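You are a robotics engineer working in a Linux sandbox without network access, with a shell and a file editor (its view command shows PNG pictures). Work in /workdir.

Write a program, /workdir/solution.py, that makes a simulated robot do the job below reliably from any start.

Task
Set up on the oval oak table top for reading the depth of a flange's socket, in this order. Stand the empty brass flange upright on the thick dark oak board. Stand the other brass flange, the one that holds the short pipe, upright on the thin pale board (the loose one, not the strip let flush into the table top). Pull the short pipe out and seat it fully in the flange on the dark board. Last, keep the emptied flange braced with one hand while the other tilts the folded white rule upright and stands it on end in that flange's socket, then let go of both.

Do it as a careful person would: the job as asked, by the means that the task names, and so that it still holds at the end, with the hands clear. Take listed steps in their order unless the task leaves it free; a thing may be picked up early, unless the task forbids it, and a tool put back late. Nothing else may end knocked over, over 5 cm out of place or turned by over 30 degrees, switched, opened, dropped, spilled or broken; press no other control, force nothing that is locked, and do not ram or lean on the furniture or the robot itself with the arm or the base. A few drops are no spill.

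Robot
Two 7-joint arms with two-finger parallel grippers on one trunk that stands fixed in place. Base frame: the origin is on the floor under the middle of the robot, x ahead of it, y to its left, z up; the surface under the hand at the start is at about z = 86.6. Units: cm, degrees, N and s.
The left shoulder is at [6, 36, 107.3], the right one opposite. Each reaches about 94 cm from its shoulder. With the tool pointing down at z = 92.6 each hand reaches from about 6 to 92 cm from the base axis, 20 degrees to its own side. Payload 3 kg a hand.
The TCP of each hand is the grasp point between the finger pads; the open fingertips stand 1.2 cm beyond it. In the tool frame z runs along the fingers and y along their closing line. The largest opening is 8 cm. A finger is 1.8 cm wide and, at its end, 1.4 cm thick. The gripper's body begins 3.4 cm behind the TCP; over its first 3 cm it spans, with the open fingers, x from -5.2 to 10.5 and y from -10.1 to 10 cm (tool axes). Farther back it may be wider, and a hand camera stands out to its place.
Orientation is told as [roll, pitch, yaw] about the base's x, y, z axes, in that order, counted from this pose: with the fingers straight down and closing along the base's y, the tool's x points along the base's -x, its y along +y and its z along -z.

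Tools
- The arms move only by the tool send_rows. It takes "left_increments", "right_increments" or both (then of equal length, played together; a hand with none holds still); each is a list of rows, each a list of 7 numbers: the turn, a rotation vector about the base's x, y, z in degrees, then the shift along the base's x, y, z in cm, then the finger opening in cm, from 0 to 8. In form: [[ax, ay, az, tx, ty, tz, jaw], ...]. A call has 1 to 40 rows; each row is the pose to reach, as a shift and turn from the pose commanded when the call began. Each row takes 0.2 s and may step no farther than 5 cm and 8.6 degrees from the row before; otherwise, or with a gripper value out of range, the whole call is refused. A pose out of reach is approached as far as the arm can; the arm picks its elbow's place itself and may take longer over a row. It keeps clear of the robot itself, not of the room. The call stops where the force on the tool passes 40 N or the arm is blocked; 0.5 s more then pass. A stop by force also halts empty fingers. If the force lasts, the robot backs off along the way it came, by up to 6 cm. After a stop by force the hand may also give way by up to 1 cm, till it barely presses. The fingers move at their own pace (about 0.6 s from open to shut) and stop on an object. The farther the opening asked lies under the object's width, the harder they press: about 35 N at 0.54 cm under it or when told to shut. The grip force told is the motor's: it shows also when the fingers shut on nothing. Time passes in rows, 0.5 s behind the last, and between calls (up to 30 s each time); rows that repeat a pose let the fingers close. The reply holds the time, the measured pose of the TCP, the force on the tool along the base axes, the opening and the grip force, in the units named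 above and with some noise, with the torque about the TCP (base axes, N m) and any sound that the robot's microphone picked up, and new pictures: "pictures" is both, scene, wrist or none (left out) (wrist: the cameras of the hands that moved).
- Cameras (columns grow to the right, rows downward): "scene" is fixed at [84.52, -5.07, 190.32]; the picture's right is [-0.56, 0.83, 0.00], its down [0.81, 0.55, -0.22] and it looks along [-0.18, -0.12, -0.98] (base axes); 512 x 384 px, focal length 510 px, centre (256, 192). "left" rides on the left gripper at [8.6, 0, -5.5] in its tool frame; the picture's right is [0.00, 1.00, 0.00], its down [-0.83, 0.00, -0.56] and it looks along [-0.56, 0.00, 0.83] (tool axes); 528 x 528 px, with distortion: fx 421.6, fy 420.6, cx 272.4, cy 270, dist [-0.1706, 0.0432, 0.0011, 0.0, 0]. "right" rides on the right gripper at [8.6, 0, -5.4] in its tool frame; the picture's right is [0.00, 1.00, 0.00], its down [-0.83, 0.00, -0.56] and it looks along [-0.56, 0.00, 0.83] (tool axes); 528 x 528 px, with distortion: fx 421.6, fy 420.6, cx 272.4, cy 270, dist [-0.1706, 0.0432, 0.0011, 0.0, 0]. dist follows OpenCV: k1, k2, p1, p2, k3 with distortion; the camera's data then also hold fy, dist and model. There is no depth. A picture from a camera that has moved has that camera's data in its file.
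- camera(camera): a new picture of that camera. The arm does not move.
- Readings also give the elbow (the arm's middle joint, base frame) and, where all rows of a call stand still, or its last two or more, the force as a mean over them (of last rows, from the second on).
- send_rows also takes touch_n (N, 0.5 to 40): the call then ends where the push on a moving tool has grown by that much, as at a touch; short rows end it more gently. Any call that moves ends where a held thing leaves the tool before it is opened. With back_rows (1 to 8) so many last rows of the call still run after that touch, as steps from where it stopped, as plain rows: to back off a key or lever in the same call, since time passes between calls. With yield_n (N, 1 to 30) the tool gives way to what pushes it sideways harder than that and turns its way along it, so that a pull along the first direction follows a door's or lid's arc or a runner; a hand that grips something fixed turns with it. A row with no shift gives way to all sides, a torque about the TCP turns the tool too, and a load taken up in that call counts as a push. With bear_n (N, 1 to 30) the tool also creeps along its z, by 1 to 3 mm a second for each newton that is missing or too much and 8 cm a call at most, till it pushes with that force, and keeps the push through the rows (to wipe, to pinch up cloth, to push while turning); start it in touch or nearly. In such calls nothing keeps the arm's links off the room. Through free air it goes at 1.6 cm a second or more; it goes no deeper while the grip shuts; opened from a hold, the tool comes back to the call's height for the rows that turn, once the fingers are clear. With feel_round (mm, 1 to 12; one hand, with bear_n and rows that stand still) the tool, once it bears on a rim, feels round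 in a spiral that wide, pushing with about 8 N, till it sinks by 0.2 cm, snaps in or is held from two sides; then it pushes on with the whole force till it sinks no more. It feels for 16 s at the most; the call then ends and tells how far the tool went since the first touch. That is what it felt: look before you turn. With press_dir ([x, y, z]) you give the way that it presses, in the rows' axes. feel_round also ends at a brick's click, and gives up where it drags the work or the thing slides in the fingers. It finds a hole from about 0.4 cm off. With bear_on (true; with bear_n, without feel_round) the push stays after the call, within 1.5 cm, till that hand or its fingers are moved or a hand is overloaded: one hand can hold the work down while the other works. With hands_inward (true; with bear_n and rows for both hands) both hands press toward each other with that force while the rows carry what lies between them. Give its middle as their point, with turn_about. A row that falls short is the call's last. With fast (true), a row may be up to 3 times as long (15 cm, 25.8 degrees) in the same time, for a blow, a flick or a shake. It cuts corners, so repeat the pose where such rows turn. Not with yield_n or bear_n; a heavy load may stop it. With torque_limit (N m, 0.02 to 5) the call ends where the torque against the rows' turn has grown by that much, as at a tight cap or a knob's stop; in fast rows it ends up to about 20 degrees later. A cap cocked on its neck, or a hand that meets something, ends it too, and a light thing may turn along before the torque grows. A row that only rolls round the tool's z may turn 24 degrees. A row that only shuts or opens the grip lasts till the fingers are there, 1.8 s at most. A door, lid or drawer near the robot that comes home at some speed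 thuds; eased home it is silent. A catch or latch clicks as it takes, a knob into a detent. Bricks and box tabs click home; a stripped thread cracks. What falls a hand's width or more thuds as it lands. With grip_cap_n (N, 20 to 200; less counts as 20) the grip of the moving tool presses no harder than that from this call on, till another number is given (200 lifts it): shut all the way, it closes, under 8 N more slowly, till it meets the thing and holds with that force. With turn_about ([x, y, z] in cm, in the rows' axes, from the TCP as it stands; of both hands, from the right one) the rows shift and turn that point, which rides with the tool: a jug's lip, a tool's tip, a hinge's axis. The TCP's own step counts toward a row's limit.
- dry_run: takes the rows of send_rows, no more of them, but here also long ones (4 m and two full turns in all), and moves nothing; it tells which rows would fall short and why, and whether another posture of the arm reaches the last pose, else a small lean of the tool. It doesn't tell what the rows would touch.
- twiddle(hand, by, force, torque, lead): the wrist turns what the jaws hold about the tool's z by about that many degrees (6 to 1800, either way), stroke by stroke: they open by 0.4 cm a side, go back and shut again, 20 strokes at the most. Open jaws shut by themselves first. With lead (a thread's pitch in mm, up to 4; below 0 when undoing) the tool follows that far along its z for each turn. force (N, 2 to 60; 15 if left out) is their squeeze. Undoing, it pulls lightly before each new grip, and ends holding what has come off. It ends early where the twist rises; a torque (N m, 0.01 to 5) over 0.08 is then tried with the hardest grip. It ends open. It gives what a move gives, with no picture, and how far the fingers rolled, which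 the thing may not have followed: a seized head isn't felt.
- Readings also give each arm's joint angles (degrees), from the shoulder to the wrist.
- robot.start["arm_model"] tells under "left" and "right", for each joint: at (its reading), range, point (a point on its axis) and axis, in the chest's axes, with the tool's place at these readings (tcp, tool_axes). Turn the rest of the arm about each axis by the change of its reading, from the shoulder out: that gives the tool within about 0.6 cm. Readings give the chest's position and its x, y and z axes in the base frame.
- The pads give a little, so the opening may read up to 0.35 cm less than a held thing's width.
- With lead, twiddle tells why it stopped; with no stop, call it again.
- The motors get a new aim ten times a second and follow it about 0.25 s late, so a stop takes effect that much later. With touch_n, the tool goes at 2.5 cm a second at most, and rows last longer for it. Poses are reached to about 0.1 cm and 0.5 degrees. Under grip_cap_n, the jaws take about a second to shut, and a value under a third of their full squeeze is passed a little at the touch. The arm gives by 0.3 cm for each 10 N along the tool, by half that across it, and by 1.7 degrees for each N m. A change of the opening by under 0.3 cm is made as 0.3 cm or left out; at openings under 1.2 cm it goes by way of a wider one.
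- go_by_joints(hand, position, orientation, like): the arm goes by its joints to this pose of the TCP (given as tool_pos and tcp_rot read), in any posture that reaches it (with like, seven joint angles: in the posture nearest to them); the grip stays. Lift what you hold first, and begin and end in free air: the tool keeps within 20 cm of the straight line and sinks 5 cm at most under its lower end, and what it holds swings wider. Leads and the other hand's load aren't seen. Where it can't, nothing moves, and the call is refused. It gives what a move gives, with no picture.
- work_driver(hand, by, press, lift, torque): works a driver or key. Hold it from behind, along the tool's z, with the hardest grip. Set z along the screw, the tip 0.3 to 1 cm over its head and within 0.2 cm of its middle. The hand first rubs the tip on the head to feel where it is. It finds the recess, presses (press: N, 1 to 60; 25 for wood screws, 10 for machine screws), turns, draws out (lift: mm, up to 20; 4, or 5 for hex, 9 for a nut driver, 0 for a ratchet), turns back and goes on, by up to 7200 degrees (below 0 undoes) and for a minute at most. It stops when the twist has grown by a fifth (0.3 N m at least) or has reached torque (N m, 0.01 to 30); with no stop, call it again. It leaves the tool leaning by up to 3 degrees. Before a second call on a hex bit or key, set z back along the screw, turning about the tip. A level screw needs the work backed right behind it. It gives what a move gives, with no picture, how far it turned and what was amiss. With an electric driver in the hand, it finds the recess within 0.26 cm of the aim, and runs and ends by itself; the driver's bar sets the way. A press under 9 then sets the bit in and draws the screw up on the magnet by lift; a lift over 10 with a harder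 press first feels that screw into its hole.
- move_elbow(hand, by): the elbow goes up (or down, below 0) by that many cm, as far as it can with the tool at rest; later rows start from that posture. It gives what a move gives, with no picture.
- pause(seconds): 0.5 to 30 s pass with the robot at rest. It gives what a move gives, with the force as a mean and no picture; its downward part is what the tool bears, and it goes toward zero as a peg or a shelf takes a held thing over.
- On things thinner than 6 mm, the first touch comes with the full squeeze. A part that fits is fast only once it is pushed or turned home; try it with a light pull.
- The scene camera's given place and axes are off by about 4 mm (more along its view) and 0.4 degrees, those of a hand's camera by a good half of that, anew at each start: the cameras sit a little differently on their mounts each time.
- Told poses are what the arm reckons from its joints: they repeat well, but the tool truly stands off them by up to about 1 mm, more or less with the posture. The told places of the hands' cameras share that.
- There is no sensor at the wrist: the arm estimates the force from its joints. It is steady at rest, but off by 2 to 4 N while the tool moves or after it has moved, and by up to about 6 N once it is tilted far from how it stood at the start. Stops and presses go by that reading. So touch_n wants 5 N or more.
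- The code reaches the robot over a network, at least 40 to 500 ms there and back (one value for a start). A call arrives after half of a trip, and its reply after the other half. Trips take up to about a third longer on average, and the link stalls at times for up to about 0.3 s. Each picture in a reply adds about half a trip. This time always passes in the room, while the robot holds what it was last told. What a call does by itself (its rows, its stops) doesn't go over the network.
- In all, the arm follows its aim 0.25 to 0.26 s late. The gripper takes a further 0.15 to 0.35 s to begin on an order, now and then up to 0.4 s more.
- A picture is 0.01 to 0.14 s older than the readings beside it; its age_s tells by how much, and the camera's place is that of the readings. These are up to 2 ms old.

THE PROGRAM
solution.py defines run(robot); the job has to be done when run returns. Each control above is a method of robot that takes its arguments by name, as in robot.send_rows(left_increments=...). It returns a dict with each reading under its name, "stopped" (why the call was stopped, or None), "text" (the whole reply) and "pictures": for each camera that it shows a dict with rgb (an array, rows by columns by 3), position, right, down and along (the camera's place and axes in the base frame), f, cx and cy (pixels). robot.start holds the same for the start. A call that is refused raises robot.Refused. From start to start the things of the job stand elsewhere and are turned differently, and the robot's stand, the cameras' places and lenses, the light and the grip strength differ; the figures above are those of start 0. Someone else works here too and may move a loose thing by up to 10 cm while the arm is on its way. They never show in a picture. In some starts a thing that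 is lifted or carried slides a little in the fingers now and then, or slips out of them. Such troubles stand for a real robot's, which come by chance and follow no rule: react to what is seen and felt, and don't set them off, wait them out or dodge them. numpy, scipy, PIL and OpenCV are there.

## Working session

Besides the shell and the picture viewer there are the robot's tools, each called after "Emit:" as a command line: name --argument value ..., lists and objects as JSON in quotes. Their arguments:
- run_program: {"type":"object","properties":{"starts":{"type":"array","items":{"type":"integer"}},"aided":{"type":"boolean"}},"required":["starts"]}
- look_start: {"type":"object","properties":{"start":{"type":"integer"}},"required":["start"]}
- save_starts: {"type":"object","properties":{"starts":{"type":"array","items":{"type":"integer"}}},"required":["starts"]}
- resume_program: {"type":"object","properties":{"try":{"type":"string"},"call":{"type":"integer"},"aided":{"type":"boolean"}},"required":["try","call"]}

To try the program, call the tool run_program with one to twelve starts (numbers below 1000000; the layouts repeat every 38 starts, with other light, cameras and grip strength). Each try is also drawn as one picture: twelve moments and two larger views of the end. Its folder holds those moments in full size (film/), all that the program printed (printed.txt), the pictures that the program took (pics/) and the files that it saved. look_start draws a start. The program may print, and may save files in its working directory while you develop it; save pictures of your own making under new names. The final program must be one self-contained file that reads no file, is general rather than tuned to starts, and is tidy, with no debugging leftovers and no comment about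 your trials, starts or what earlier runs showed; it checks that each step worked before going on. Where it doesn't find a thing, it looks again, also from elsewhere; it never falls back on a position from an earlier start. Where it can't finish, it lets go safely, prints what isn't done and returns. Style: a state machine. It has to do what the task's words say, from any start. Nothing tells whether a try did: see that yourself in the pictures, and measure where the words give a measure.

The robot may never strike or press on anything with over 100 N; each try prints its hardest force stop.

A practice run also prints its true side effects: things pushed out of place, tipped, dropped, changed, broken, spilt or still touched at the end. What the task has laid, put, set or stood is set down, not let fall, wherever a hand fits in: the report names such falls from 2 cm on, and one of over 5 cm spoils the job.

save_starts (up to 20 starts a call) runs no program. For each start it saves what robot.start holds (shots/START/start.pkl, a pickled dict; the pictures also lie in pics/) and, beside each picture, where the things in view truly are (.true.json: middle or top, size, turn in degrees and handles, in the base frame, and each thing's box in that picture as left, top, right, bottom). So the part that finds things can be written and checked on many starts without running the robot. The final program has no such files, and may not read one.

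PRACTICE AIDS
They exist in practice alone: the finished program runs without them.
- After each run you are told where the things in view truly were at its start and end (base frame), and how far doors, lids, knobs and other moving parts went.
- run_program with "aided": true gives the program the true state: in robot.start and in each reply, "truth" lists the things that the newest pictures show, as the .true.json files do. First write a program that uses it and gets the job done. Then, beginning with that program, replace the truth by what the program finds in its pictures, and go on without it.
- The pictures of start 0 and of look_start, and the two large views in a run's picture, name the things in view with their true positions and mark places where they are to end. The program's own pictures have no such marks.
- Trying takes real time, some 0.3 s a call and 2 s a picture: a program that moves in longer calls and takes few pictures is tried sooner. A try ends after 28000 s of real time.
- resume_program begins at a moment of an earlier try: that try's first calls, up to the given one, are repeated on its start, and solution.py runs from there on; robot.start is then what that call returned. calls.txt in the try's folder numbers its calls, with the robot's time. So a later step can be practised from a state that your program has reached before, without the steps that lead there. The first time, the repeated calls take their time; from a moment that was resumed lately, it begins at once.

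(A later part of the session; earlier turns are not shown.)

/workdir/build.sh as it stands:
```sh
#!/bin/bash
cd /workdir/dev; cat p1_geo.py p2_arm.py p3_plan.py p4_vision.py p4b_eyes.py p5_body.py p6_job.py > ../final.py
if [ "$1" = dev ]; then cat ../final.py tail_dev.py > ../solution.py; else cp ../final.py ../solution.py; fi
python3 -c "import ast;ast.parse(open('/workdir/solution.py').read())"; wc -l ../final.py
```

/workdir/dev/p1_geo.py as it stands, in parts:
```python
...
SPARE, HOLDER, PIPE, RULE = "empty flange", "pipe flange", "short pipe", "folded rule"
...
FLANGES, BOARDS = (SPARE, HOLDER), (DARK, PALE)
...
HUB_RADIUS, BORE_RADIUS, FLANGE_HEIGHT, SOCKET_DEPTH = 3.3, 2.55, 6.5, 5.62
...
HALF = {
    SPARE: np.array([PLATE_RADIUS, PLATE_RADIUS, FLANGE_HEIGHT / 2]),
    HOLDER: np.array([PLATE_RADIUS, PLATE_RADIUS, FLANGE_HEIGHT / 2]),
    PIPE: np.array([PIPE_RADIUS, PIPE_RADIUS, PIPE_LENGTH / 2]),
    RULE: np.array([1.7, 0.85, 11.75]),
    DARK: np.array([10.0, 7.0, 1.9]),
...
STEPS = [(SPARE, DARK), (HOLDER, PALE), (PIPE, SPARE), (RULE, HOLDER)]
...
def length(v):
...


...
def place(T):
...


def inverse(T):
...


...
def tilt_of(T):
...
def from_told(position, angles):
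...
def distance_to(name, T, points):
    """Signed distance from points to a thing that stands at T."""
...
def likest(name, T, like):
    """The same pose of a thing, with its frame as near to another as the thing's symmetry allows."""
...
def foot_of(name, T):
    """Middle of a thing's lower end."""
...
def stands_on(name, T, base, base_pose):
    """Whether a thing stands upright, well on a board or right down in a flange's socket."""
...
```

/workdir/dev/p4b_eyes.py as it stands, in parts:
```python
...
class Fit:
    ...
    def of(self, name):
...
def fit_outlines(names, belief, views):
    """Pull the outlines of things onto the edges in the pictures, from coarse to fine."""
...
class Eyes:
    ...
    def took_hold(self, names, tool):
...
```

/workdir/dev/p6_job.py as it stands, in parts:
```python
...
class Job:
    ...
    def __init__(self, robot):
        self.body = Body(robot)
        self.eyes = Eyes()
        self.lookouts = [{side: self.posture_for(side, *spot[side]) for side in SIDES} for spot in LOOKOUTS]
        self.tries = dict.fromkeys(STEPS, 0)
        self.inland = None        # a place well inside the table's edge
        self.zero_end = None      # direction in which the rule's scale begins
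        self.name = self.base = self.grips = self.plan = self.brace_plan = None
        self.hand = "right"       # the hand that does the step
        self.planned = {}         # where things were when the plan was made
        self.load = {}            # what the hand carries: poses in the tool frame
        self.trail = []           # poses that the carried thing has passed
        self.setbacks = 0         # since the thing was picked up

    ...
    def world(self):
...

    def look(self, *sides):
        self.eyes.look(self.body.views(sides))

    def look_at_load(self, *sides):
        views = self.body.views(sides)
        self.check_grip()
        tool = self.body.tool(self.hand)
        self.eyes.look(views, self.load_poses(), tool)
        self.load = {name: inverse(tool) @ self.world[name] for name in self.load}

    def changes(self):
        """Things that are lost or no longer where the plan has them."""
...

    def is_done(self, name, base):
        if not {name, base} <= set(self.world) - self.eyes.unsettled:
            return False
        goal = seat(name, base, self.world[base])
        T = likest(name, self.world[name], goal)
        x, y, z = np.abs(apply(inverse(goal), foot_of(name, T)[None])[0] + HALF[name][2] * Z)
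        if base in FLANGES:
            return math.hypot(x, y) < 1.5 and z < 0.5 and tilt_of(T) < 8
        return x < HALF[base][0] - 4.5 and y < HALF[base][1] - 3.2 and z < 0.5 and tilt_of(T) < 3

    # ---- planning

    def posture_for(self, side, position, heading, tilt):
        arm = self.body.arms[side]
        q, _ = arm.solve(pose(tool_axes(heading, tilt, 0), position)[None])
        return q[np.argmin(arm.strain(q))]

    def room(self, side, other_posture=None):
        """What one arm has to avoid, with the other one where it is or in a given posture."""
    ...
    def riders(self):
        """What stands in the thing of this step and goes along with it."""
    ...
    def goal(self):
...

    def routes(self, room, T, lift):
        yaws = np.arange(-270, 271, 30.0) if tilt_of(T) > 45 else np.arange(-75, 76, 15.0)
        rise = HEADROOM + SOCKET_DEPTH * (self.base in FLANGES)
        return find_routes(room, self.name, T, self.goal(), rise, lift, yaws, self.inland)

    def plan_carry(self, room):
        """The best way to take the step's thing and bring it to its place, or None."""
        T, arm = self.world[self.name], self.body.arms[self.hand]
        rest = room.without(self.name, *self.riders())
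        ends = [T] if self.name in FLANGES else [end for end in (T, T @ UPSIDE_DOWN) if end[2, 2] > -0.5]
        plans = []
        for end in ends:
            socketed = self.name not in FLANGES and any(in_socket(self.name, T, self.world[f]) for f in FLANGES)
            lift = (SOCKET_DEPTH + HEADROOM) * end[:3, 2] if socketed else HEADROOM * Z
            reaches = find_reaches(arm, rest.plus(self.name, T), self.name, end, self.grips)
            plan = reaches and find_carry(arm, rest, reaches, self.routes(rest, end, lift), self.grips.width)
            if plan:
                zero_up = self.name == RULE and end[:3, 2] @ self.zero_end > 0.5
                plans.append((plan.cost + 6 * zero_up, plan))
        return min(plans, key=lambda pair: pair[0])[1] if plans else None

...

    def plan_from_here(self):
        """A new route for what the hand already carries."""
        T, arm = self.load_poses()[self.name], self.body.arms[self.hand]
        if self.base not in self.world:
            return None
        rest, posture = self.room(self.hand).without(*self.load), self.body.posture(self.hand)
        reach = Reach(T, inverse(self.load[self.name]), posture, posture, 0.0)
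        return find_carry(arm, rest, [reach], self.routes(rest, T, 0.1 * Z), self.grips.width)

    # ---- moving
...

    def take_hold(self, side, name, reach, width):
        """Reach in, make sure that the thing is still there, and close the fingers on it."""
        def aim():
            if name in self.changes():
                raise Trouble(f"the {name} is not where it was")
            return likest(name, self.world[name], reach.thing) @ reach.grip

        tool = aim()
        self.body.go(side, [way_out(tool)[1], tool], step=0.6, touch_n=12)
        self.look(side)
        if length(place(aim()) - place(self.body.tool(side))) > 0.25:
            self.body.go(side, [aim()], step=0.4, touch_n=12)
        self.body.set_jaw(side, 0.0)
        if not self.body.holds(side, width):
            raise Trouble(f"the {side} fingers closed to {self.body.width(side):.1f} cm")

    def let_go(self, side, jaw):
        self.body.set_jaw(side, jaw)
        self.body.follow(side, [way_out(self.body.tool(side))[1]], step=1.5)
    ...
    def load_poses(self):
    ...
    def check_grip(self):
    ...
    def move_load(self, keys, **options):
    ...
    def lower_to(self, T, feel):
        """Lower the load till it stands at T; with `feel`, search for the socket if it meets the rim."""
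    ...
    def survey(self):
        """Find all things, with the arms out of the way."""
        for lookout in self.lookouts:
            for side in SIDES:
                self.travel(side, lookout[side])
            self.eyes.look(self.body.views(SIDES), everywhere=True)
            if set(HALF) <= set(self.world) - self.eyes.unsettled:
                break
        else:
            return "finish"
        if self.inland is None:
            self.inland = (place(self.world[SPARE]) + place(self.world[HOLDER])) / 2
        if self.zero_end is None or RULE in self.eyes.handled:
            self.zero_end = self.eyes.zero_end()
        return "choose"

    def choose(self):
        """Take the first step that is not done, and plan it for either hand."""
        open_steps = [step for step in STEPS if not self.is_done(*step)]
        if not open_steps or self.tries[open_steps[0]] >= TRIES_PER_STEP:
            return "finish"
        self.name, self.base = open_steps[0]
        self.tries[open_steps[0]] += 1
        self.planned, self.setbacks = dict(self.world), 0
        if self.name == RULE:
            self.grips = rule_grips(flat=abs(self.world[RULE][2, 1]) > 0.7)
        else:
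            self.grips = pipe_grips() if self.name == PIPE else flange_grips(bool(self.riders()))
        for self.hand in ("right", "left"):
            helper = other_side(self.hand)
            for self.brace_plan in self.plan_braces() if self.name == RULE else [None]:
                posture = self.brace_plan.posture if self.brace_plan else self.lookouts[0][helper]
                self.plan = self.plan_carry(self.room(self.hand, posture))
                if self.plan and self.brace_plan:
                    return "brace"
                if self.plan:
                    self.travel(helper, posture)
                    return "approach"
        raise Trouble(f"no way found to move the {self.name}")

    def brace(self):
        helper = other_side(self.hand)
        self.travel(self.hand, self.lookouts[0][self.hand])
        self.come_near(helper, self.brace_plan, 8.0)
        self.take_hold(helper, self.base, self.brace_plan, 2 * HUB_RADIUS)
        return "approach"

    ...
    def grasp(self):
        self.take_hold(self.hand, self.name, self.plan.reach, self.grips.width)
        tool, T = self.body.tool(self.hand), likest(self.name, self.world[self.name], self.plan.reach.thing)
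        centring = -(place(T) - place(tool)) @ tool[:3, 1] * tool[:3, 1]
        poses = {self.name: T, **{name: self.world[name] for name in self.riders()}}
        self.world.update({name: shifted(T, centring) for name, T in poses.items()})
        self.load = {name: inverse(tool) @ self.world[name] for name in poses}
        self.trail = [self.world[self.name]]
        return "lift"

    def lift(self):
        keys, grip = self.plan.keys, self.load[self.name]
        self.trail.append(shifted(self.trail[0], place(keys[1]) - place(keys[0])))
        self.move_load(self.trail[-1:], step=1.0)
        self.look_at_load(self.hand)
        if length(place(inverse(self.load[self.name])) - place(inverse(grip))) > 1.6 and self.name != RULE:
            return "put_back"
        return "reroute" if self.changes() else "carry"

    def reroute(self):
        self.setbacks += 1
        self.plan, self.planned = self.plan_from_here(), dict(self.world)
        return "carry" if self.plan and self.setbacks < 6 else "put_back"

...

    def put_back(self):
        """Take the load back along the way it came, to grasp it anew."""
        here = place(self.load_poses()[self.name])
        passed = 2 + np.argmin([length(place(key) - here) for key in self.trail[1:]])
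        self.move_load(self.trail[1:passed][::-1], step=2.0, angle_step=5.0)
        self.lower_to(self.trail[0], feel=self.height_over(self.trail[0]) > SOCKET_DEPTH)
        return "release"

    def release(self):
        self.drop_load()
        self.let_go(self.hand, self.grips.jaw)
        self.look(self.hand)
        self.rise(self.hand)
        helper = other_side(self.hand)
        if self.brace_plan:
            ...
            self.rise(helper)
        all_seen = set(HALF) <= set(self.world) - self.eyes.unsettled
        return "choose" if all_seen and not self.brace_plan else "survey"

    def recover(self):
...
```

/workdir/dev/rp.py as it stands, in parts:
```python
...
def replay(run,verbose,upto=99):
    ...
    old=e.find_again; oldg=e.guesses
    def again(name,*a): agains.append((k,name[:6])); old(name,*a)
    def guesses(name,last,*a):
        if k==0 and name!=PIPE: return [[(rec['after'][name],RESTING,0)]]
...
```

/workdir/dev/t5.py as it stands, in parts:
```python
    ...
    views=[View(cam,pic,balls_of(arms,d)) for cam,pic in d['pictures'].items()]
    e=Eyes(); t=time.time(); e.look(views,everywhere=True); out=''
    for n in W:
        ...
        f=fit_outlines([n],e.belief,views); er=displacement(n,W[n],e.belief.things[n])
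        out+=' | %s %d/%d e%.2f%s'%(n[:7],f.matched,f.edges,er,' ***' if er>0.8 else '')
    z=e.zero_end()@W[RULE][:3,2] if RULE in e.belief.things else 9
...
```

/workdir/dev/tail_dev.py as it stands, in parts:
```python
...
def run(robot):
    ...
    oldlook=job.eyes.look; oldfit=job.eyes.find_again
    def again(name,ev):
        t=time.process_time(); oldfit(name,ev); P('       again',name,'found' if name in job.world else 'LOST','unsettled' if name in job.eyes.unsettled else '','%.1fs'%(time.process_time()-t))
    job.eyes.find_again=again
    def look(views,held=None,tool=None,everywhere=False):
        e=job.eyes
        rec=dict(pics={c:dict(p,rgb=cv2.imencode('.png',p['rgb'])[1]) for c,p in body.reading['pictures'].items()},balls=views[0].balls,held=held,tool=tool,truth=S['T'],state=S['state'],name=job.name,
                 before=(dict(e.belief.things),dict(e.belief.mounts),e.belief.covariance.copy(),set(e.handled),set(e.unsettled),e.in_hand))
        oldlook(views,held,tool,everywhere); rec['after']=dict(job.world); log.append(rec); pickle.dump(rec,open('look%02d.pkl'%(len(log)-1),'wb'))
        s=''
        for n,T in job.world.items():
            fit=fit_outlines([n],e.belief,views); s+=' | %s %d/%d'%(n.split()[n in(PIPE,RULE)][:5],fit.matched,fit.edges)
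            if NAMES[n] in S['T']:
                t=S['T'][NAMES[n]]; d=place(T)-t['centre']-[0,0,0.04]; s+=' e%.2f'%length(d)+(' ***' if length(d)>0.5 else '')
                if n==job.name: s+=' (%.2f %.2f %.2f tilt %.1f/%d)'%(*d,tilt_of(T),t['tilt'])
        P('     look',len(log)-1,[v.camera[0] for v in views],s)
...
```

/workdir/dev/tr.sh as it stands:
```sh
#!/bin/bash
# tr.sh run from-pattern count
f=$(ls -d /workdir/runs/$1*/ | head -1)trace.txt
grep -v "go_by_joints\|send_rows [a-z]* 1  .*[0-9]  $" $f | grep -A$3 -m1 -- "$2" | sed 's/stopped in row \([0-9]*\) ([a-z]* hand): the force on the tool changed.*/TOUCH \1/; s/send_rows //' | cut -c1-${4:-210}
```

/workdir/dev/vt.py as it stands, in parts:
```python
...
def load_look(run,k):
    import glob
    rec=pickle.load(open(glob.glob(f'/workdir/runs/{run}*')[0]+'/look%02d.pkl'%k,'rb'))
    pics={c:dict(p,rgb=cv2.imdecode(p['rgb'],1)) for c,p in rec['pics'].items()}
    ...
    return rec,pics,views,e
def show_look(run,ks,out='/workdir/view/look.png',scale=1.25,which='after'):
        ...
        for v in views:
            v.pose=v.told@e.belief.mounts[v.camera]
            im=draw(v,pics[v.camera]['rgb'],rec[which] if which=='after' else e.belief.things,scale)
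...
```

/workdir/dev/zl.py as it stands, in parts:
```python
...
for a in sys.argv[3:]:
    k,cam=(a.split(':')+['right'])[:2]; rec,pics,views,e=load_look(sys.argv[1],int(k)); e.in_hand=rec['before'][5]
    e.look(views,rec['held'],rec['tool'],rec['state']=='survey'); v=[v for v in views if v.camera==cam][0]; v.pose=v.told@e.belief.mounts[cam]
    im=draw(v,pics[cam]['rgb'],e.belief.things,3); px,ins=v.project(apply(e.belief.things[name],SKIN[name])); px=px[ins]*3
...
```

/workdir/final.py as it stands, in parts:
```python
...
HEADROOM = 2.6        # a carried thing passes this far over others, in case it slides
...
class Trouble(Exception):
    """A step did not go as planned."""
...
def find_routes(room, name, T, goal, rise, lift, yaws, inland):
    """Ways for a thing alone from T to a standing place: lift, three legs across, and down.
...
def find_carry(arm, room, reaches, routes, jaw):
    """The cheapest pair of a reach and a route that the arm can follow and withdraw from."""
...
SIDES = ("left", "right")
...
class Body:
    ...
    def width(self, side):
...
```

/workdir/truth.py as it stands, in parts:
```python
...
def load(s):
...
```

```bash
cd /workdir/dev; python3 - <<'E'
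s=open('p6_job.py').read()
def rep(a,b,n=1):
    global s
    assert s.count(a)>=1,a
    if n==1: assert s.count(a)==1,(a,s.count(a))
    s=s.replace(a,b)
rep('''        self.inland = None        # a place well inside the table's edge
''','''        self.inland = None        # places well inside the table's edge
''')
rep('''    def look(self, *sides):
        self.eyes.look(self.body.views(sides))

    def look_at_load(self, *sides):
        views = self.body.views(sides)
        self.check_grip()
        tool = self.body.tool(self.hand)
        self.eyes.look(views, self.load_poses(), tool)
        self.load = {name: inverse(tool) @ self.world[name] for name in self.load}
''','''    def look(self, *sides, everywhere=False):
        views = self.body.views(sides)
        if self.load:
            self.check_grip()
        hand = self.hand if self.hand in sides else sides[0]
        tool = self.body.tool(hand)
        self.eyes.look(views, hand, tool, self.load_poses(), everywhere)
        self.load = {name: inverse(tool) @ self.world[name] for name in self.load}

    def sees(self, *names):
        return set(names) <= set(self.world) - self.eyes.unsettled
''')
i=s.index('    def is_done(self'); j=s.index('    # ---- planning')
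s=s[:i]+'''    def open_steps(self):
        return [(name, base) for name, base in STEPS
                if not (self.sees(name, base) and stands_on(name, self.world[name], base, self.world[base]))]

'''+s[j:]
rep('look_at_load','look',0)
rep('''    def routes(self, room, T, lift):
        yaws = np.arange(-270, 271, 30.0) if tilt_of(T) > 45 else np.arange(-75, 76, 15.0)
        rise = HEADROOM + SOCKET_DEPTH * (self.base in FLANGES)
        return find_routes(room, self.name, T, self.goal(), rise, lift, yaws, self.inland)
''','''    def routes(self, room, T, lift, goal):
        yaws = np.arange(-270, 271, 30.0) if tilt_of(T) > 45 else np.arange(-75, 76, 15.0)
        rise = HEADROOM + SOCKET_DEPTH * (self.base in FLANGES)
        return find_routes(room, self.name, T, goal, rise, lift, yaws, self.inland.mean(0))
''')
rep('''            plan = reaches and find_carry(arm, rest, reaches, self.routes(rest, end, lift), self.grips.width)
''','''            routes = self.routes(rest, end, lift, self.goal())
            plan = find_carry(arm, rest, reaches, routes, self.grips.width)
''')
rep('''    def plan_from_here(self):
        """A new route for what the hand already carries."""
        T, arm = self.load_poses()[self.name], self.body.arms[self.hand]
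        if self.base not in self.world:
            return None
''','''    def plan_from_here(self, goal):
        """A new route for what the hand already carries, or None."""
        T, arm = self.load_poses()[self.name], self.body.arms[self.hand]
''')
rep('''self.routes(rest, T, 0.1 * Z), self.grips.width)
''','''self.routes(rest, T, 0.1 * Z, goal), self.grips.width)

    def way_to_table(self):
        """Key poses that stand the load on a free part of the table."""
        gaps = np.min([distance_to(name, T, self.inland) for name, T in self.world.items()], 0)
        for i in np.argsort(-gaps):
            plan = gaps[i] > 4 and self.plan_from_here(self.inland[i] + HALF[self.name][2] * Z)
            if plan:
                return list(plan.keys[1:])
        raise Trouble(f"no place found for the {self.name}")

    def way_back(self):
        """Key poses that take the load back along the way it came."""
        here = place(self.load_poses()[self.name])
        passed = 2 + np.argmin([length(place(key) - here) for key in self.trail[1:]])
        return self.trail[:passed][::-1]
''')
rep('''    def take_hold(self, side, name, reach, width):
        """Reach in, make sure that the thing is still there, and close the fingers on it."""
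        def aim():
            if name in self.changes():
                raise Trouble(f"the {name} is not where it was")
            return likest(name, self.world[name], reach.thing) @ reach.grip
''','''    def take_hold(self, side, names, reach, width):
        """Reach in, make sure that the first thing is still there, and close the fingers on it."""
        def aim():
            if names[0] in self.changes():
                raise Trouble(f"the {names[0]} is not where it was")
            self.world[names[0]] = likest(names[0], self.world[names[0]], reach.thing)
            return self.world[names[0]] @ reach.grip
''')
rep('''{self.body.width(side):.1f} cm")

''','''{self.body.width(side):.1f} cm")
        self.eyes.took_hold([name for name in names if name in self.world], self.body.tool(side))

''')
rep('''            self.eyes.look(self.body.views(SIDES), everywhere=True)
            if set(HALF) <= set(self.world) - self.eyes.unsettled:
''','''            self.look(*SIDES, everywhere=True)
            if self.sees(*HALF):
''')
rep('''            self.inland = (place(self.world[SPARE]) + place(self.world[HOLDER])) / 2
''','''            self.inland = np.linspace(*[foot_of(name, self.world[name]) for name in FLANGES], 7)
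''')
rep('''        open_steps = [step for step in STEPS if not self.is_done(*step)]
''','''        open_steps = self.open_steps()
''',0)
rep("self.take_hold(helper, self.base, self","self.take_hold(helper, [self.base], self")
i=s.index('        self.take_hold(self.hand, self.name,'); j=s.index('        self.trail = [self.world[self.name]]')
s=s[:i]+'''        self.take_hold(self.hand, [self.name, *self.riders()], self.plan.reach, self.grips.width)
        tool = self.body.tool(self.hand)
        self.load = {name: inverse(tool) @ self.world[name] for name in (self.name, *self.riders())}
'''+s[j:]
rep('''        if length(place(inverse(self.load[self.name])) - place(inverse(grip))) > 1.6 and self.name != RULE:
''','''        if self.name in FLANGES and length(place(inverse(self.load[self.name])) - place(inverse(grip))) > 1.4:
''')
rep('''        self.plan, self.planned = self.plan_from_here(), dict(self.world)
''','''        self.plan = self.sees(self.base) and self.plan_from_here(self.goal())
        self.planned = dict(self.world)
''')
i=s.index('    def put_back(self)'); j=s.index('    def release(self)')
s=s[:i]+'''    def put_back(self):
        """Set the load down, to grasp it anew. The pipe is safer on the table than on a socket's rim."""
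        *keys, end = self.way_to_table() if self.name == PIPE else self.way_back()
        self.move_load(keys, step=2.0, angle_step=5.0)
        self.lower_to(end, feel=False)
        return "release"

'''+s[j:]
rep('''        all_seen = set(HALF) <= set(self.world) - self.eyes.unsettled
        return "choose" if all_seen and not self.brace_plan else "survey"
''','''        return "choose" if self.sees(*HALF) and not self.brace_plan else "survey"
''')
open('p6_job.py','w').write(s)

s=open('tail_dev.py').read()
rep('''    def again(name,ev):
        t=time.process_time(); oldfit(name,ev);''','''    def again(name,*a):
        t=time.process_time(); oldfit(name,*a);''')
rep("def look(views,held=None,tool=None,everywhere=False):","def look(views,hand,tool,held,everywhere=False):")
rep("held=held,tool=tool,","held=held,tool=tool,hand=hand,")
rep(",set(e.unsettled),e.in_hand))",",set(e.unsettled)))")
rep("oldlook(views,held,tool,everywhere); rec['after']=dict(job.world);","oldlook(views,hand,tool,held,everywhere); rec['after']=dict(job.world); rec['mounts']=dict(e.belief.mounts);")
rep('''        s=''
        for n,T in job.world.items():
            fit=fit_outlines([n],e.belief,views); s+=' | %s %d/%d'%(n.split()[n in(PIPE,RULE)][:5],fit.matched,fit.edges)
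''','''        s=''; whole=fit_outlines(list(job.world),e.belief,views)
        for n,T in job.world.items():
            fit=whole.of(n); s+=' | %s %d/%d'%({PIPE:'tube',RULE:'rule',HOLDER:'hold'}.get(n,n.split()[0]),sum(fit.matches),len(fit.matches))
''')
rep("' ***' if length(d)>0.5","' ***' if length(d)>0.8")
rep("                if n==job.name: s+=","                if n==job.name or n==job.base in FLANGES: s+=")
open('tail_dev.py','w').write(s)

s=open('vt.py').read()
rep("glob.glob(f'/workdir/runs/{run}*')[0]+'/look%02d.pkl'%k","f'/workdir/runs/{run}/look%02d.pkl'%k")
rep("v.pose=v.told@e.belief.mounts[v.camera]","v.pose=v.told@rec.get('mounts',e.belief.mounts)[v.camera]")
open('vt.py','w').write(s)
s=open('t5.py').read()
rep("e.look(views,everywhere=True)","e.look(views,'right',from_told(d['right_tool_pos'],d['right_tcp_rot']),{},True)")
rep("f.matched,f.edges","sum(f.matches),len(f.matches)")
open('t5.py','w').write(s)
s=open('zl.py').read()
rep("; e.in_hand=rec['before'][5]","")
rep("e.look(views,rec['held'],rec['tool'],rec","e.look(views,rec['hand'],rec['tool'],rec['held'],rec")
open('zl.py','w').write(s)
s=open('tr.sh').read()
rep("$(ls -d /workdir/runs/$1*/ | head -1)trace.txt","/workdir/runs/$1/trace.txt")
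open('tr.sh','w').write(s)
E
cd ..; ./build.sh dev; cat dev/t7.py; export OMP_NUM_THREADS=1 OPENBLAS_NUM_THREADS=1; (python3 dev/t5.py $(seq 0 2 39) > /tmp/a.txt & python3 dev/t5.py $(seq 1 2 39) > /tmp/b.txt; wait); grep -h "\*\*\*\|MISS" /tmp/a.txt /tmp/b.txt; head -4 /tmp/a.txt; grep -ho "zero.*" /tmp/a.txt /tmp/b.txt | sort | uniq -c
```

```text
1773 ../final.py
"""offline: plan all four steps on true layouts"""
exec(open('/workdir/dev/vt.py').read())
for f in ('p5_body','p6_job'): exec(open(f'/workdir/dev/{f}.py').read())
import resource,copy
class Fake:
    class Refused(Exception): pass
def setq(job,side,q):
    r=job.body.reading; r[side+'_joint angles']=list(q); r[side+'_tool_pos'],r[side+'_tcp_rot']=to_told(job.body.arms[side].chain(np.array(q))[0])
def desc(reach):
    t=reach.thing@reach.grip; z=t[:3,2]
    return 'h%4.0f t%3.0f %s'%(np.degrees(np.arctan2(z[1],z[0])),np.degrees(np.arccos(-z[2])),'U' if t[2,0]>0.05 else 'd')
for s in map(int,sys.argv[1:]):
    d,T=TR.load(s); W=world_of(T); rb=Fake(); rb.start=d
    job=Job(rb); job.eyes.belief.things.update(W); job.body.swing=lambda side,q:setq(job,side,q)
    job.inland=(place(W[SPARE])+place(W[HOLDER]))/2; job.zero_end=-W[RULE][:3,2]
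    out=''
    try:
        for side in SIDES: job.travel(side,job.lookouts[0][side])
        for k in range(4):
            t=time.time(); st=job.choose()
            out+=' | %s %s %s c%.1f'%(job.name[:6],job.hand[0],desc(job.plan.reach),job.plan.cost)
            if job.brace_plan:
                out+=' brace %s c%.1f zero%+d'%(desc(job.brace_plan),job.brace_plan.cost,round(job.plan.reach.thing[:3,2]@job.zero_end))
                job.travel(job.hand,job.lookouts[0][job.hand]); job.travel(other_side(job.hand),job.brace_plan.perch); setq(job,other_side(job.hand),job.brace_plan.posture)
            job.travel(job.hand,job.plan.reach.perch)
            off=length(job.goal()-place(seat(job.name,job.base,job.world[job.base])))
            if off>0.01: out+=' off%.1f'%off
            arm=job.body.arms[job.hand]; keys=list(job.plan.keys@job.plan.reach.grip); path,_=legs(keys+way_out(keys[-1])[1:])
            q,_=arm.track(job.plan.reach.posture[None],path[None]); setq(job,job.hand,q[0,-1])
            M=job.plan.keys[-1]@inverse(job.plan.keys[0])
            for n in [job.name]+job.riders(): job.world[n]=M@job.world[n]
            out+=' %.0fs'%(time.time()-t)
    except Trouble as e: out+=' !!! %s'%e
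    print(s,out,flush=True)
print(resource.getrusage(0).ru_maxrss/1e3)
24 8.4s  | empty f 61/61 e0.27 | pipe fl 38/40 e0.25 | short p 34/34 e0.31 | dark bo 51/52 e0.26 | pale bo 47/50 e0.14 | folded  49/56 e1.64 *** zero -1
0 10.7s  | empty f 45/49 e0.09 | pipe fl 46/52 e0.16 | short p 28/28 e0.12 | dark bo 57/57 e0.12 | pale bo 47/49 e0.09 | folded  44/52 e0.10 zero -1
2 9.5s  | empty f 38/39 e0.35 | pipe fl 33/37 e0.38 | short p 13/14 e0.44 | dark bo 42/42 e0.41 | pale bo 39/43 e0.36 | folded  31/39 e0.43 zero -1
4 11.5s  | empty f 47/51 e0.54 | pipe fl 46/50 e0.35 | short p 32/34 e0.45 | dark bo 47/48 e0.61 | pale bo 56/57 e0.39 | folded  64/68 e0.47 zero -1
6 11.7s  | empty f 53/56 e0.24 | pipe fl 41/44 e0.23 | short p 27/29 e0.28 | dark bo 56/56 e0.44 | pale bo 52/52 e0.26 | folded  43/45 e0.30 zero -1
     40 zero -1
```

Emit:
run_program --starts '[0,5,6,8,9,11,12,13,14,15,16,25]' --aided true

```text
start 0: the program ran to its end; ended at 269 s after 101 calls; force stops 0; side effects: none; picture: runs/011_start0/film.png
truly, at the start (base frame, cm): spare flange middle [72.8, -19.1, 93.6], turned -135.0 degrees; dark oak sample middle [80.7, -34.6, 92.3], turned 142.0 degrees; pipe flange middle [84.0, -3.5, 93.6], turned -105.0 degrees; thin test board middle [60.8, -8.5, 91.0], turned -45.0 degrees; short pipe middle [84.0, -3.5, 97.1], turned -125.0 degrees; spare flange socket top [72.8, -19.1, 91.2], turned -147.0 degrees; folding rule middle [58.7, -28.2, 92.1], turned -32.0 degrees; flange socket top [84.0, -3.5, 91.3], turned -135.0 degrees; wireless charger middle [71.7, 8.4, 88.5], turned -143.0 degrees; foam mounting pad middle [71.6, 8.5, 87.2], turned -143.0 degrees; plywood cover plate middle [86.3, 6.4, 90.1], turned -143.0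 degrees
truly, at the end (base frame, cm): spare flange middle [80.7, -34.6, 97.4], turned -135.0 degrees; dark oak sample middle [80.7, -34.6, 92.3], turned 142.0 degrees; pipe flange middle [60.7, -8.5, 94.8], turned -108.0 degrees; thin test board middle [60.8, -8.5, 91.0], turned -45.0 degrees; short pipe middle [80.8, -34.6, 100.9], turned -127.0 degrees; spare flange socket top [80.7, -34.6, 95.0], turned -147.0 degrees; folding rule middle [60.9, -8.5, 104.2], turned -157.0 degrees; flange socket top [60.7, -8.5, 92.5], turned -137.0 degrees; wireless charger middle [71.7, 8.4, 88.5], turned -143.0 degrees; foam mounting pad middle [71.6, 8.5, 87.2], turned -143.0 degrees
All four steps are done.
cpu 52 s, 271 MB, 26 looks

start 5: the program ran to its end; ended at 249 s after 95 calls; force stops 0; side effects: none; picture: runs/011_start5/film.png
truly, at the start (base frame, cm): spare flange middle [76.4, -15.6, 93.6], turned -135.0 degrees; dark oak sample middle [85.6, -33.4, 92.3], turned 50.0 degrees; pipe flange middle [87.5, 0.0, 93.6], turned -105.0 degrees; thin test board middle [64.3, -4.9, 91.0], turned -45.0 degrees; short pipe middle [87.5, 0.0, 97.1], turned -125.0 degrees; spare flange socket top [76.4, -15.6, 91.2], turned -147.0 degrees; folding rule middle [60.0, -15.1, 92.1], turned -28.0 degrees; flange socket top [87.5, 0.0, 91.3], turned -135.0 degrees; wireless charger middle [75.3, 12.0, 88.5], turned -143.0 degrees; foam mounting pad middle [75.2, 12.0, 87.2], turned -143.0 degrees; plywood cover plate middle [89.9, 9.9, 90.1], turned -143.0 degrees
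truly, at the end (base frame, cm): spare flange middle [85.7, -33.6, 97.4], turned -134.0 degrees; dark oak sample middle [85.6, -33.4, 92.3], turned 50.0 degrees; pipe flange middle [64.3, -4.9, 94.8], turned -105.0 degrees; thin test board middle [64.3, -4.9, 91.0], turned -45.0 degrees; short pipe middle [85.8, -33.5, 100.9], turned -125.0 degrees; spare flange socket top [85.7, -33.6, 95.0], turned -146.0 degrees; folding rule middle [64.3, -4.9, 104.2], turned -153.0 degrees; flange socket top [64.3, -4.9, 92.5], turned -135.0 degrees; wireless charger middle [75.3, 12.0, 88.5], turned -143.0 degrees; foam mounting pad middle [75.2, 12.0, 87.2], turned -143.0 degrees; paint brush middle [59.0, 47.0, 86.8], turned 45.0 degrees
All four steps are done.
cpu 51 s, 246 MB, 26 looks

start 6: the program ran to its end; ended at 304 s after 129 calls; force stops 0; side effects: none; picture: runs/011_start6/film.png
truly, at the start (base frame, cm): spare flange middle [72.8, -19.1, 93.6], turned -135.0 degrees; dark oak sample middle [76.4, -36.8, 92.3], turned -45.0 degrees; pipe flange middle [84.0, -3.5, 93.6], turned -105.0 degrees; thin test board middle [60.8, -8.5, 91.0], turned -45.0 degrees; short pipe middle [84.0, -3.5, 97.1], turned -125.0 degrees; spare flange socket top [72.8, -19.1, 91.2], turned -147.0 degrees; folding rule middle [57.1, -19.9, 92.1], turned 138.0 degrees; flange socket top [84.0, -3.5, 91.3], turned -135.0 degrees; wireless charger middle [71.7, 8.4, 88.5], turned -143.0 degrees; foam mounting pad middle [71.6, 8.5, 87.2], turned -143.0 degrees; plywood cover plate middle [86.3, 6.4, 90.1], turned -143.0 degrees
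truly, at the end (base frame, cm): spare flange middle [76.5, -36.9, 97.4], turned -136.0 degrees; dark oak sample middle [76.4, -36.8, 92.3], turned -45.0 degrees; pipe flange middle [60.8, -8.5, 94.8], turned -105.0 degrees; thin test board middle [60.8, -8.5, 91.0], turned -45.0 degrees; short pipe middle [76.5, -36.9, 100.9], turned -125.0 degrees; spare flange socket top [76.5, -36.9, 95.0], turned -148.0 degrees; folding rule middle [60.9, -8.5, 104.2], turned 28.0 degrees; flange socket top [60.8, -8.5, 92.5], turned -135.0 degrees; paint brush middle [55.5, 43.5, 86.8], turned 45.0 degrees; wireless charger middle [71.7, 8.4, 88.5], turned -143.0 degrees; foam mounting pad middle [71.6, 8.5, 87.2], turned -143.0 degrees
grasp: the empty flange is not where it was
carry: the right hand stopped in row 5 (right hand): the held thing left the tool; the commanded pose is now the measured one
All four steps are done.
cpu 58 s, 254 MB, 33 looks

start 8: the program ran to its end; ended at 1042 s after 406 calls; force stops 0; side effects: none; picture: runs/011_start8/film.png
truly, at the start (base frame, cm): spare flange middle [72.8, -19.1, 93.6], turned -135.0 degrees; dark oak sample middle [82.4, -37.5, 92.3], turned -85.0 degrees; pipe flange middle [84.0, -3.5, 93.6], turned -105.0 degrees; thin test board middle [60.8, -8.5, 91.0], turned -45.0 degrees; short pipe middle [84.0, -3.5, 97.1], turned -125.0 degrees; spare flange socket top [72.8, -19.1, 91.2], turned -147.0 degrees; folding rule middle [59.1, -27.2, 92.1], turned 139.0 degrees; flange socket top [84.0, -3.5, 91.3], turned -135.0 degrees; wireless charger middle [71.7, 8.4, 88.5], turned -143.0 degrees; foam mounting pad middle [71.6, 8.5, 87.2], turned -143.0 degrees
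truly, at the end (base frame, cm): spare flange middle [82.6, -37.5, 97.4], turned -135.0 degrees; dark oak sample middle [82.4, -37.5, 92.3], turned -85.0 degrees; pipe flange middle [60.9, -8.4, 94.8], turned -105.0 degrees; thin test board middle [60.8, -8.5, 91.0], turned -45.0 degrees; short pipe middle [82.6, -37.4, 100.9], turned -125.0 degrees; spare flange socket top [82.6, -37.5, 95.0], turned -147.0 degrees; folding rule middle [61.0, -8.5, 104.2], turned -145.0 degrees; flange socket top [60.9, -8.4, 92.5], turned -135.0 degrees; paint brush middle [55.5, 43.5, 86.8], turned 45.0 degrees; wireless charger middle [71.7, 8.4, 88.5], turned -143.0 degrees; foam mounting pad middle [71.6, 8.5, 87.2], turned -143.0 degrees
Not done: the folded rule is not seen standing in the pipe flange.
cpu 178 s, 313 MB, 119 looks

start 9: the program ran to its end; ended at 265 s after 99 calls; force stops 0; side effects: none; picture: runs/011_start9/film.png
truly, at the start (base frame, cm): spare flange middle [76.4, -15.6, 93.6], turned -135.0 degrees; dark oak sample middle [87.9, -31.7, 92.3], turned -16.0 degrees; pipe flange middle [87.5, 0.0, 93.6], turned -105.0 degrees; thin test board middle [64.3, -4.9, 91.0], turned -45.0 degrees; short pipe middle [87.5, 0.0, 97.1], turned -125.0 degrees; spare flange socket top [76.4, -15.6, 91.2], turned -147.0 degrees; folding rule middle [61.0, -20.4, 92.1], turned 144.0 degrees; flange socket top [87.5, 0.0, 91.3], turned -135.0 degrees; wireless charger middle [75.3, 12.0, 88.5], turned -143.0 degrees; foam mounting pad middle [75.2, 12.0, 87.2], turned -143.0 degrees; plywood cover plate middle [89.9, 9.9, 90.1], turned -143.0 degrees
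truly, at the end (base frame, cm): spare flange middle [88.0, -31.9, 97.4], turned -135.0 degrees; dark oak sample middle [87.9, -31.7, 92.3], turned -16.0 degrees; pipe flange middle [64.2, -4.9, 94.8], turned -106.0 degrees; thin test board middle [64.4, -5.0, 91.0], turned -45.0 degrees; short pipe middle [88.1, -31.9, 100.9], turned -125.0 degrees; spare flange socket top [88.0, -31.9, 95.0], turned -147.0 degrees; folding rule middle [64.2, -4.8, 104.2], turned -155.0 degrees; flange socket top [64.2, -4.9, 92.5], turned -135.0 degrees; wireless charger middle [75.3, 12.0, 88.5], turned -143.0 degrees; foam mounting pad middle [75.2, 12.0, 87.2], turned -143.0 degrees; paint brush middle [59.0, 47.0, 86.8], turned 45.0 degrees
All four steps are done.
cpu 51 s, 243 MB, 26 looks

start 11: the program ran to its end; ended at 239 s after 100 calls; force stops 0; side effects: none; picture: runs/011_start11/film.png
truly, at the start (base frame, cm): spare flange middle [76.4, -22.6, 93.6], turned -135.0 degrees; dark oak sample middle [78.3, -46.8, 92.3], turned 168.0 degrees; pipe flange middle [87.5, -7.0, 93.6], turned -105.0 degrees; thin test board middle [64.3, -12.0, 91.0], turned -45.0 degrees; short pipe middle [87.5, -7.0, 97.1], turned -125.0 degrees; spare flange socket top [76.4, -22.6, 91.2], turned -147.0 degrees; folding rule middle [60.9, -28.1, 92.1], turned 161.0 degrees; flange socket top [87.5, -7.0, 91.3], turned -135.0 degrees; wireless charger middle [75.3, 4.9, 88.5], turned -143.0 degrees; foam mounting pad middle [75.2, 4.9, 87.2], turned -143.0 degrees
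truly, at the end (base frame, cm): spare flange middle [78.3, -46.8, 97.4], turned -135.0 degrees; dark oak sample middle [78.3, -46.8, 92.3], turned 168.0 degrees; pipe flange middle [64.3, -12.0, 94.8], turned -106.0 degrees; thin test board middle [64.3, -12.0, 91.0], turned -45.0 degrees; short pipe middle [78.3, -46.9, 100.9], turned -125.0 degrees; spare flange socket top [78.3, -46.8, 95.0], turned -147.0 degrees; folding rule middle [64.3, -11.9, 104.2], turned -154.0 degrees; flange socket top [64.3, -12.0, 92.5], turned -135.0 degrees; paint brush middle [59.0, 40.0, 86.8], turned 45.0 degrees
All four steps are done.
cpu 49 s, 246 MB, 26 looks

start 12: the program ran to its end; ended at 273 s after 98 calls; force stops 0; side effects: none; picture: runs/011_start12/film.png
truly, at the start (base frame, cm): spare flange middle [72.8, -19.1, 93.6], turned -135.0 degrees; dark oak sample middle [82.8, -37.3, 92.3], turned 19.0 degrees; pipe flange middle [84.0, -3.5, 93.6], turned -105.0 degrees; thin test board middle [60.8, -8.5, 91.0], turned -45.0 degrees; short pipe middle [84.0, -3.5, 97.1], turned -125.0 degrees; spare flange socket top [72.8, -19.1, 91.2], turned -147.0 degrees; folding rule middle [57.1, -21.8, 92.1], turned -35.0 degrees; flange socket top [84.0, -3.5, 91.3], turned -135.0 degrees; wireless charger middle [71.7, 8.4, 88.5], turned -143.0 degrees; foam mounting pad middle [71.6, 8.5, 87.2], turned -143.0 degrees; plywood cover plate middle [86.3, 6.4, 90.1], turned -143.0 degrees
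truly, at the end (base frame, cm): spare flange middle [82.9, -37.4, 97.4], turned -136.0 degrees; dark oak sample middle [82.8, -37.3, 92.3], turned 19.0 degrees; pipe flange middle [60.9, -8.5, 94.8], turned -104.0 degrees; thin test board middle [60.8, -8.5, 91.0], turned -45.0 degrees; short pipe middle [82.9, -37.3, 100.9], turned -124.0 degrees; spare flange socket top [82.9, -37.4, 95.0], turned -148.0 degrees; folding rule middle [60.8, -8.4, 104.2], turned -149.0 degrees; flange socket top [60.9, -8.5, 92.5], turned -134.0 degrees; paint brush middle [55.5, 43.5, 86.8], turned 45.0 degrees; wireless charger middle [71.7, 8.4, 88.5], turned -143.0 degrees; foam mounting pad middle [71.6, 8.5, 87.2], turned -143.0 degrees
All four steps are done.
cpu 54 s, 241 MB, 26 looks

start 13: the program ran to its end; ended at 264 s after 96 calls; force stops 0; side effects: none; picture: runs/011_start13/film.png
truly, at the start (base frame, cm): spare flange middle [91.2, -28.8, 93.6], turned -128.0 degrees; dark oak sample middle [78.5, -45.3, 92.3], turned 112.0 degrees; pipe flange middle [87.5, -7.0, 93.6], turned -105.0 degrees; thin test board middle [64.3, -12.0, 91.0], turned -45.0 degrees; short pipe middle [87.5, -7.0, 97.1], turned -125.0 degrees; spare flange socket top [91.2, -28.8, 91.2], turned -140.0 degrees; folding rule middle [64.9, -32.8, 92.1], turned 85.0 degrees; flange socket top [87.5, -7.0, 91.3], turned -135.0 degrees; wireless charger middle [75.3, 4.9, 88.5], turned -143.0 degrees; foam mounting pad middle [75.2, 4.9, 87.2], turned -143.0 degrees
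truly, at the end (base frame, cm): spare flange middle [78.6, -45.4, 97.4], turned -128.0 degrees; dark oak sample middle [78.5, -45.3, 92.3], turned 112.0 degrees; pipe flange middle [64.3, -11.9, 94.8], turned -106.0 degrees; thin test board middle [64.3, -12.0, 91.0], turned -45.0 degrees; short pipe middle [78.5, -45.3, 100.9], turned -126.0 degrees; spare flange socket top [78.6, -45.4, 95.0], turned -140.0 degrees; folding rule middle [64.3, -11.9, 104.2], turned -152.0 degrees; flange socket top [64.3, -11.9, 92.5], turned -135.0 degrees; paint brush middle [59.0, 40.0, 86.8], turned 45.0 degrees
All four steps are done.
cpu 45 s, 256 MB, 26 looks

start 14: the program ran to its end; ended at 247 s after 97 calls; force stops 0; side effects: none; picture: runs/011_start14/film.png
truly, at the start (base frame, cm): spare flange middle [72.8, -19.1, 93.6], turned -135.0 degrees; dark oak sample middle [85.1, -34.1, 92.3], turned -8.0 degrees; pipe flange middle [84.0, -3.5, 93.6], turned -105.0 degrees; thin test board middle [60.8, -8.5, 91.0], turned -45.0 degrees; short pipe middle [84.0, -3.5, 97.1], turned -125.0 degrees; spare flange socket top [72.8, -19.1, 91.2], turned -147.0 degrees; folding rule middle [61.1, -27.4, 92.1], turned 4.0 degrees; flange socket top [84.0, -3.5, 91.3], turned -135.0 degrees; wireless charger middle [71.7, 8.4, 88.5], turned -143.0 degrees; foam mounting pad middle [71.6, 8.5, 87.2], turned -143.0 degrees; paint brush middle [55.5, 43.5, 86.8], turned 45.0 degrees; plywood cover plate middle [86.3, 6.4, 90.1], turned -143.0 degrees
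truly, at the end (base frame, cm): spare flange middle [85.2, -34.2, 97.4], turned -135.0 degrees; dark oak sample middle [85.1, -34.1, 92.3], turned -8.0 degrees; pipe flange middle [60.7, -8.5, 94.8], turned -105.0 degrees; thin test board middle [60.8, -8.5, 91.0], turned -45.0 degrees; short pipe middle [85.4, -34.2, 100.9], turned -125.0 degrees; spare flange socket top [85.2, -34.2, 95.0], turned -147.0 degrees; folding rule middle [60.6, -8.5, 104.2], turned -154.0 degrees; flange socket top [60.7, -8.5, 92.5], turned -135.0 degrees; paint brush middle [55.5, 43.5, 86.8], turned 45.0 degrees; wireless charger middle [71.7, 8.4, 88.5], turned -143.0 degrees; foam mounting pad middle [71.6, 8.5, 87.2], turned -143.0 degrees; felt waxing block middle [50.2, 50.2, 87.8], turned -141.0 degrees
All four steps are done.
cpu 48 s, 241 MB, 26 looks

start 15: the program ran to its end; ended at 231 s after 96 calls; force stops 0; side effects: none; picture: runs/011_start15/film.png
truly, at the start (base frame, cm): spare flange middle [76.4, -15.6, 93.6], turned -135.0 degrees; dark oak sample middle [85.4, -34.6, 92.3], turned -138.0 degrees; pipe flange middle [87.5, 0.0, 93.6], turned -105.0 degrees; thin test board middle [64.3, -4.9, 91.0], turned -45.0 degrees; short pipe middle [87.5, 0.0, 97.1], turned -125.0 degrees; spare flange socket top [76.4, -15.6, 91.2], turned -147.0 degrees; folding rule middle [66.3, -19.2, 92.1], turned 134.0 degrees; flange socket top [87.5, 0.0, 91.3], turned -135.0 degrees; wireless charger middle [75.3, 12.0, 88.5], turned -143.0 degrees; foam mounting pad middle [75.2, 12.0, 87.2], turned -143.0 degrees
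truly, at the end (base frame, cm): spare flange middle [85.6, -34.8, 97.4], turned -135.0 degrees; dark oak sample middle [85.4, -34.6, 92.3], turned -138.0 degrees; pipe flange middle [64.1, -4.9, 94.8], turned -105.0 degrees; thin test board middle [64.3, -4.9, 91.0], turned -45.0 degrees; short pipe middle [85.6, -34.9, 100.9], turned -125.0 degrees; spare flange socket top [85.6, -34.8, 95.0], turned -147.0 degrees; folding rule middle [64.1, -5.0, 104.2], turned -154.0 degrees; flange socket top [64.1, -4.9, 92.5], turned -135.0 degrees; wireless charger middle [75.3, 12.0, 88.5], turned -143.0 degrees; foam mounting pad middle [75.2, 12.0, 87.2], turned -143.0 degrees; paint brush middle [59.0, 47.0, 86.8], turned 45.0 degrees
All four steps are done.
cpu 48 s, 258 MB, 26 looks

start 16: the program ran to its end; ended at 255 s after 98 calls; force stops 0; side effects: none; picture: runs/011_start16/film.png
truly, at the start (base frame, cm): spare flange middle [72.8, -19.1, 93.6], turned -135.0 degrees; dark oak sample middle [86.8, -34.1, 92.3], turned -36.0 degrees; pipe flange middle [84.0, -3.5, 93.6], turned -105.0 degrees; thin test board middle [60.8, -8.5, 91.0], turned -45.0 degrees; short pipe middle [84.0, -3.5, 97.1], turned -125.0 degrees; spare flange socket top [72.8, -19.1, 91.2], turned -147.0 degrees; folding rule middle [57.0, -22.7, 92.1], turned -33.0 degrees; flange socket top [84.0, -3.5, 91.3], turned -135.0 degrees; wireless charger middle [71.7, 8.4, 88.5], turned -143.0 degrees; foam mounting pad middle [71.6, 8.5, 87.2], turned -143.0 degrees; plywood cover plate middle [86.3, 6.4, 90.1], turned -143.0 degrees; paint brush middle [55.5, 43.5, 86.8], turned 45.0 degrees
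truly, at the end (base frame, cm): spare flange middle [87.0, -34.1, 97.4], turned -135.0 degrees; dark oak sample middle [86.8, -34.1, 92.3], turned -36.0 degrees; pipe flange middle [60.8, -8.5, 94.8], turned -106.0 degrees; thin test board middle [60.8, -8.5, 91.0], turned -45.0 degrees; short pipe middle [87.1, -34.1, 100.9], turned -125.0 degrees; spare flange socket top [87.0, -34.1, 95.0], turned -147.0 degrees; folding rule middle [60.9, -8.3, 104.2], turned -153.0 degrees; flange socket top [60.8, -8.5, 92.5], turned -135.0 degrees; paint brush middle [55.5, 43.5, 86.8], turned 45.0 degrees; wireless charger middle [71.7, 8.4, 88.5], turned -143.0 degrees; foam mounting pad middle [71.6, 8.5, 87.2], turned -143.0 degrees; felt waxing block middle [50.2, 50.2, 87.8], turned -141.0 degrees
All four steps are done.
cpu 49 s, 246 MB, 26 looks

start 25: the program ran to its end; ended at 323 s after 120 calls; force stops 0; side effects: none; picture: runs/011_start25/film.png
truly, at the start (base frame, cm): spare flange middle [76.4, -15.6, 93.6], turned -135.0 degrees; dark oak sample middle [95.5, -26.0, 92.3], turned 158.0 degrees; pipe flange middle [87.5, 0.0, 93.6], turned -105.0 degrees; thin test board middle [64.3, -4.9, 91.0], turned -45.0 degrees; short pipe middle [87.5, 0.0, 97.1], turned -125.0 degrees; spare flange socket top [76.4, -15.6, 91.2], turned -147.0 degrees; folding rule middle [67.7, -21.8, 92.1], turned 146.0 degrees; flange socket top [87.5, 0.0, 91.3], turned -135.0 degrees; wireless charger middle [75.3, 12.0, 88.5], turned -143.0 degrees; foam mounting pad middle [75.2, 12.0, 87.2], turned -143.0 degrees; paint brush middle [59.0, 47.0, 86.8], turned 45.0 degrees; plywood cover plate middle [89.9, 9.9, 90.1], turned -143.0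 degrees
truly, at the end (base frame, cm): spare flange middle [95.6, -26.0, 97.4], turned -143.0 degrees; dark oak sample middle [95.5, -26.0, 92.3], turned 158.0 degrees; pipe flange middle [64.3, -5.0, 94.8], turned -106.0 degrees; thin test board middle [64.3, -4.9, 91.0], turned -45.0 degrees; short pipe middle [95.7, -26.0, 100.9], turned -156.0 degrees; spare flange socket top [95.6, -26.0, 95.0], turned -155.0 degrees; folding rule middle [64.7, -5.3, 104.2], turned -149.0 degrees; flange socket top [64.3, -5.0, 92.5], turned -136.0 degrees; wireless charger middle [75.3, 12.0, 88.5], turned -143.0 degrees; foam mounting pad middle [75.2, 12.0, 87.2], turned -143.0 degrees; paint brush middle [59.0, 47.0, 86.8], turned 45.0 degrees
All four steps are done.
cpu 54 s, 251 MB, 33 looks
```

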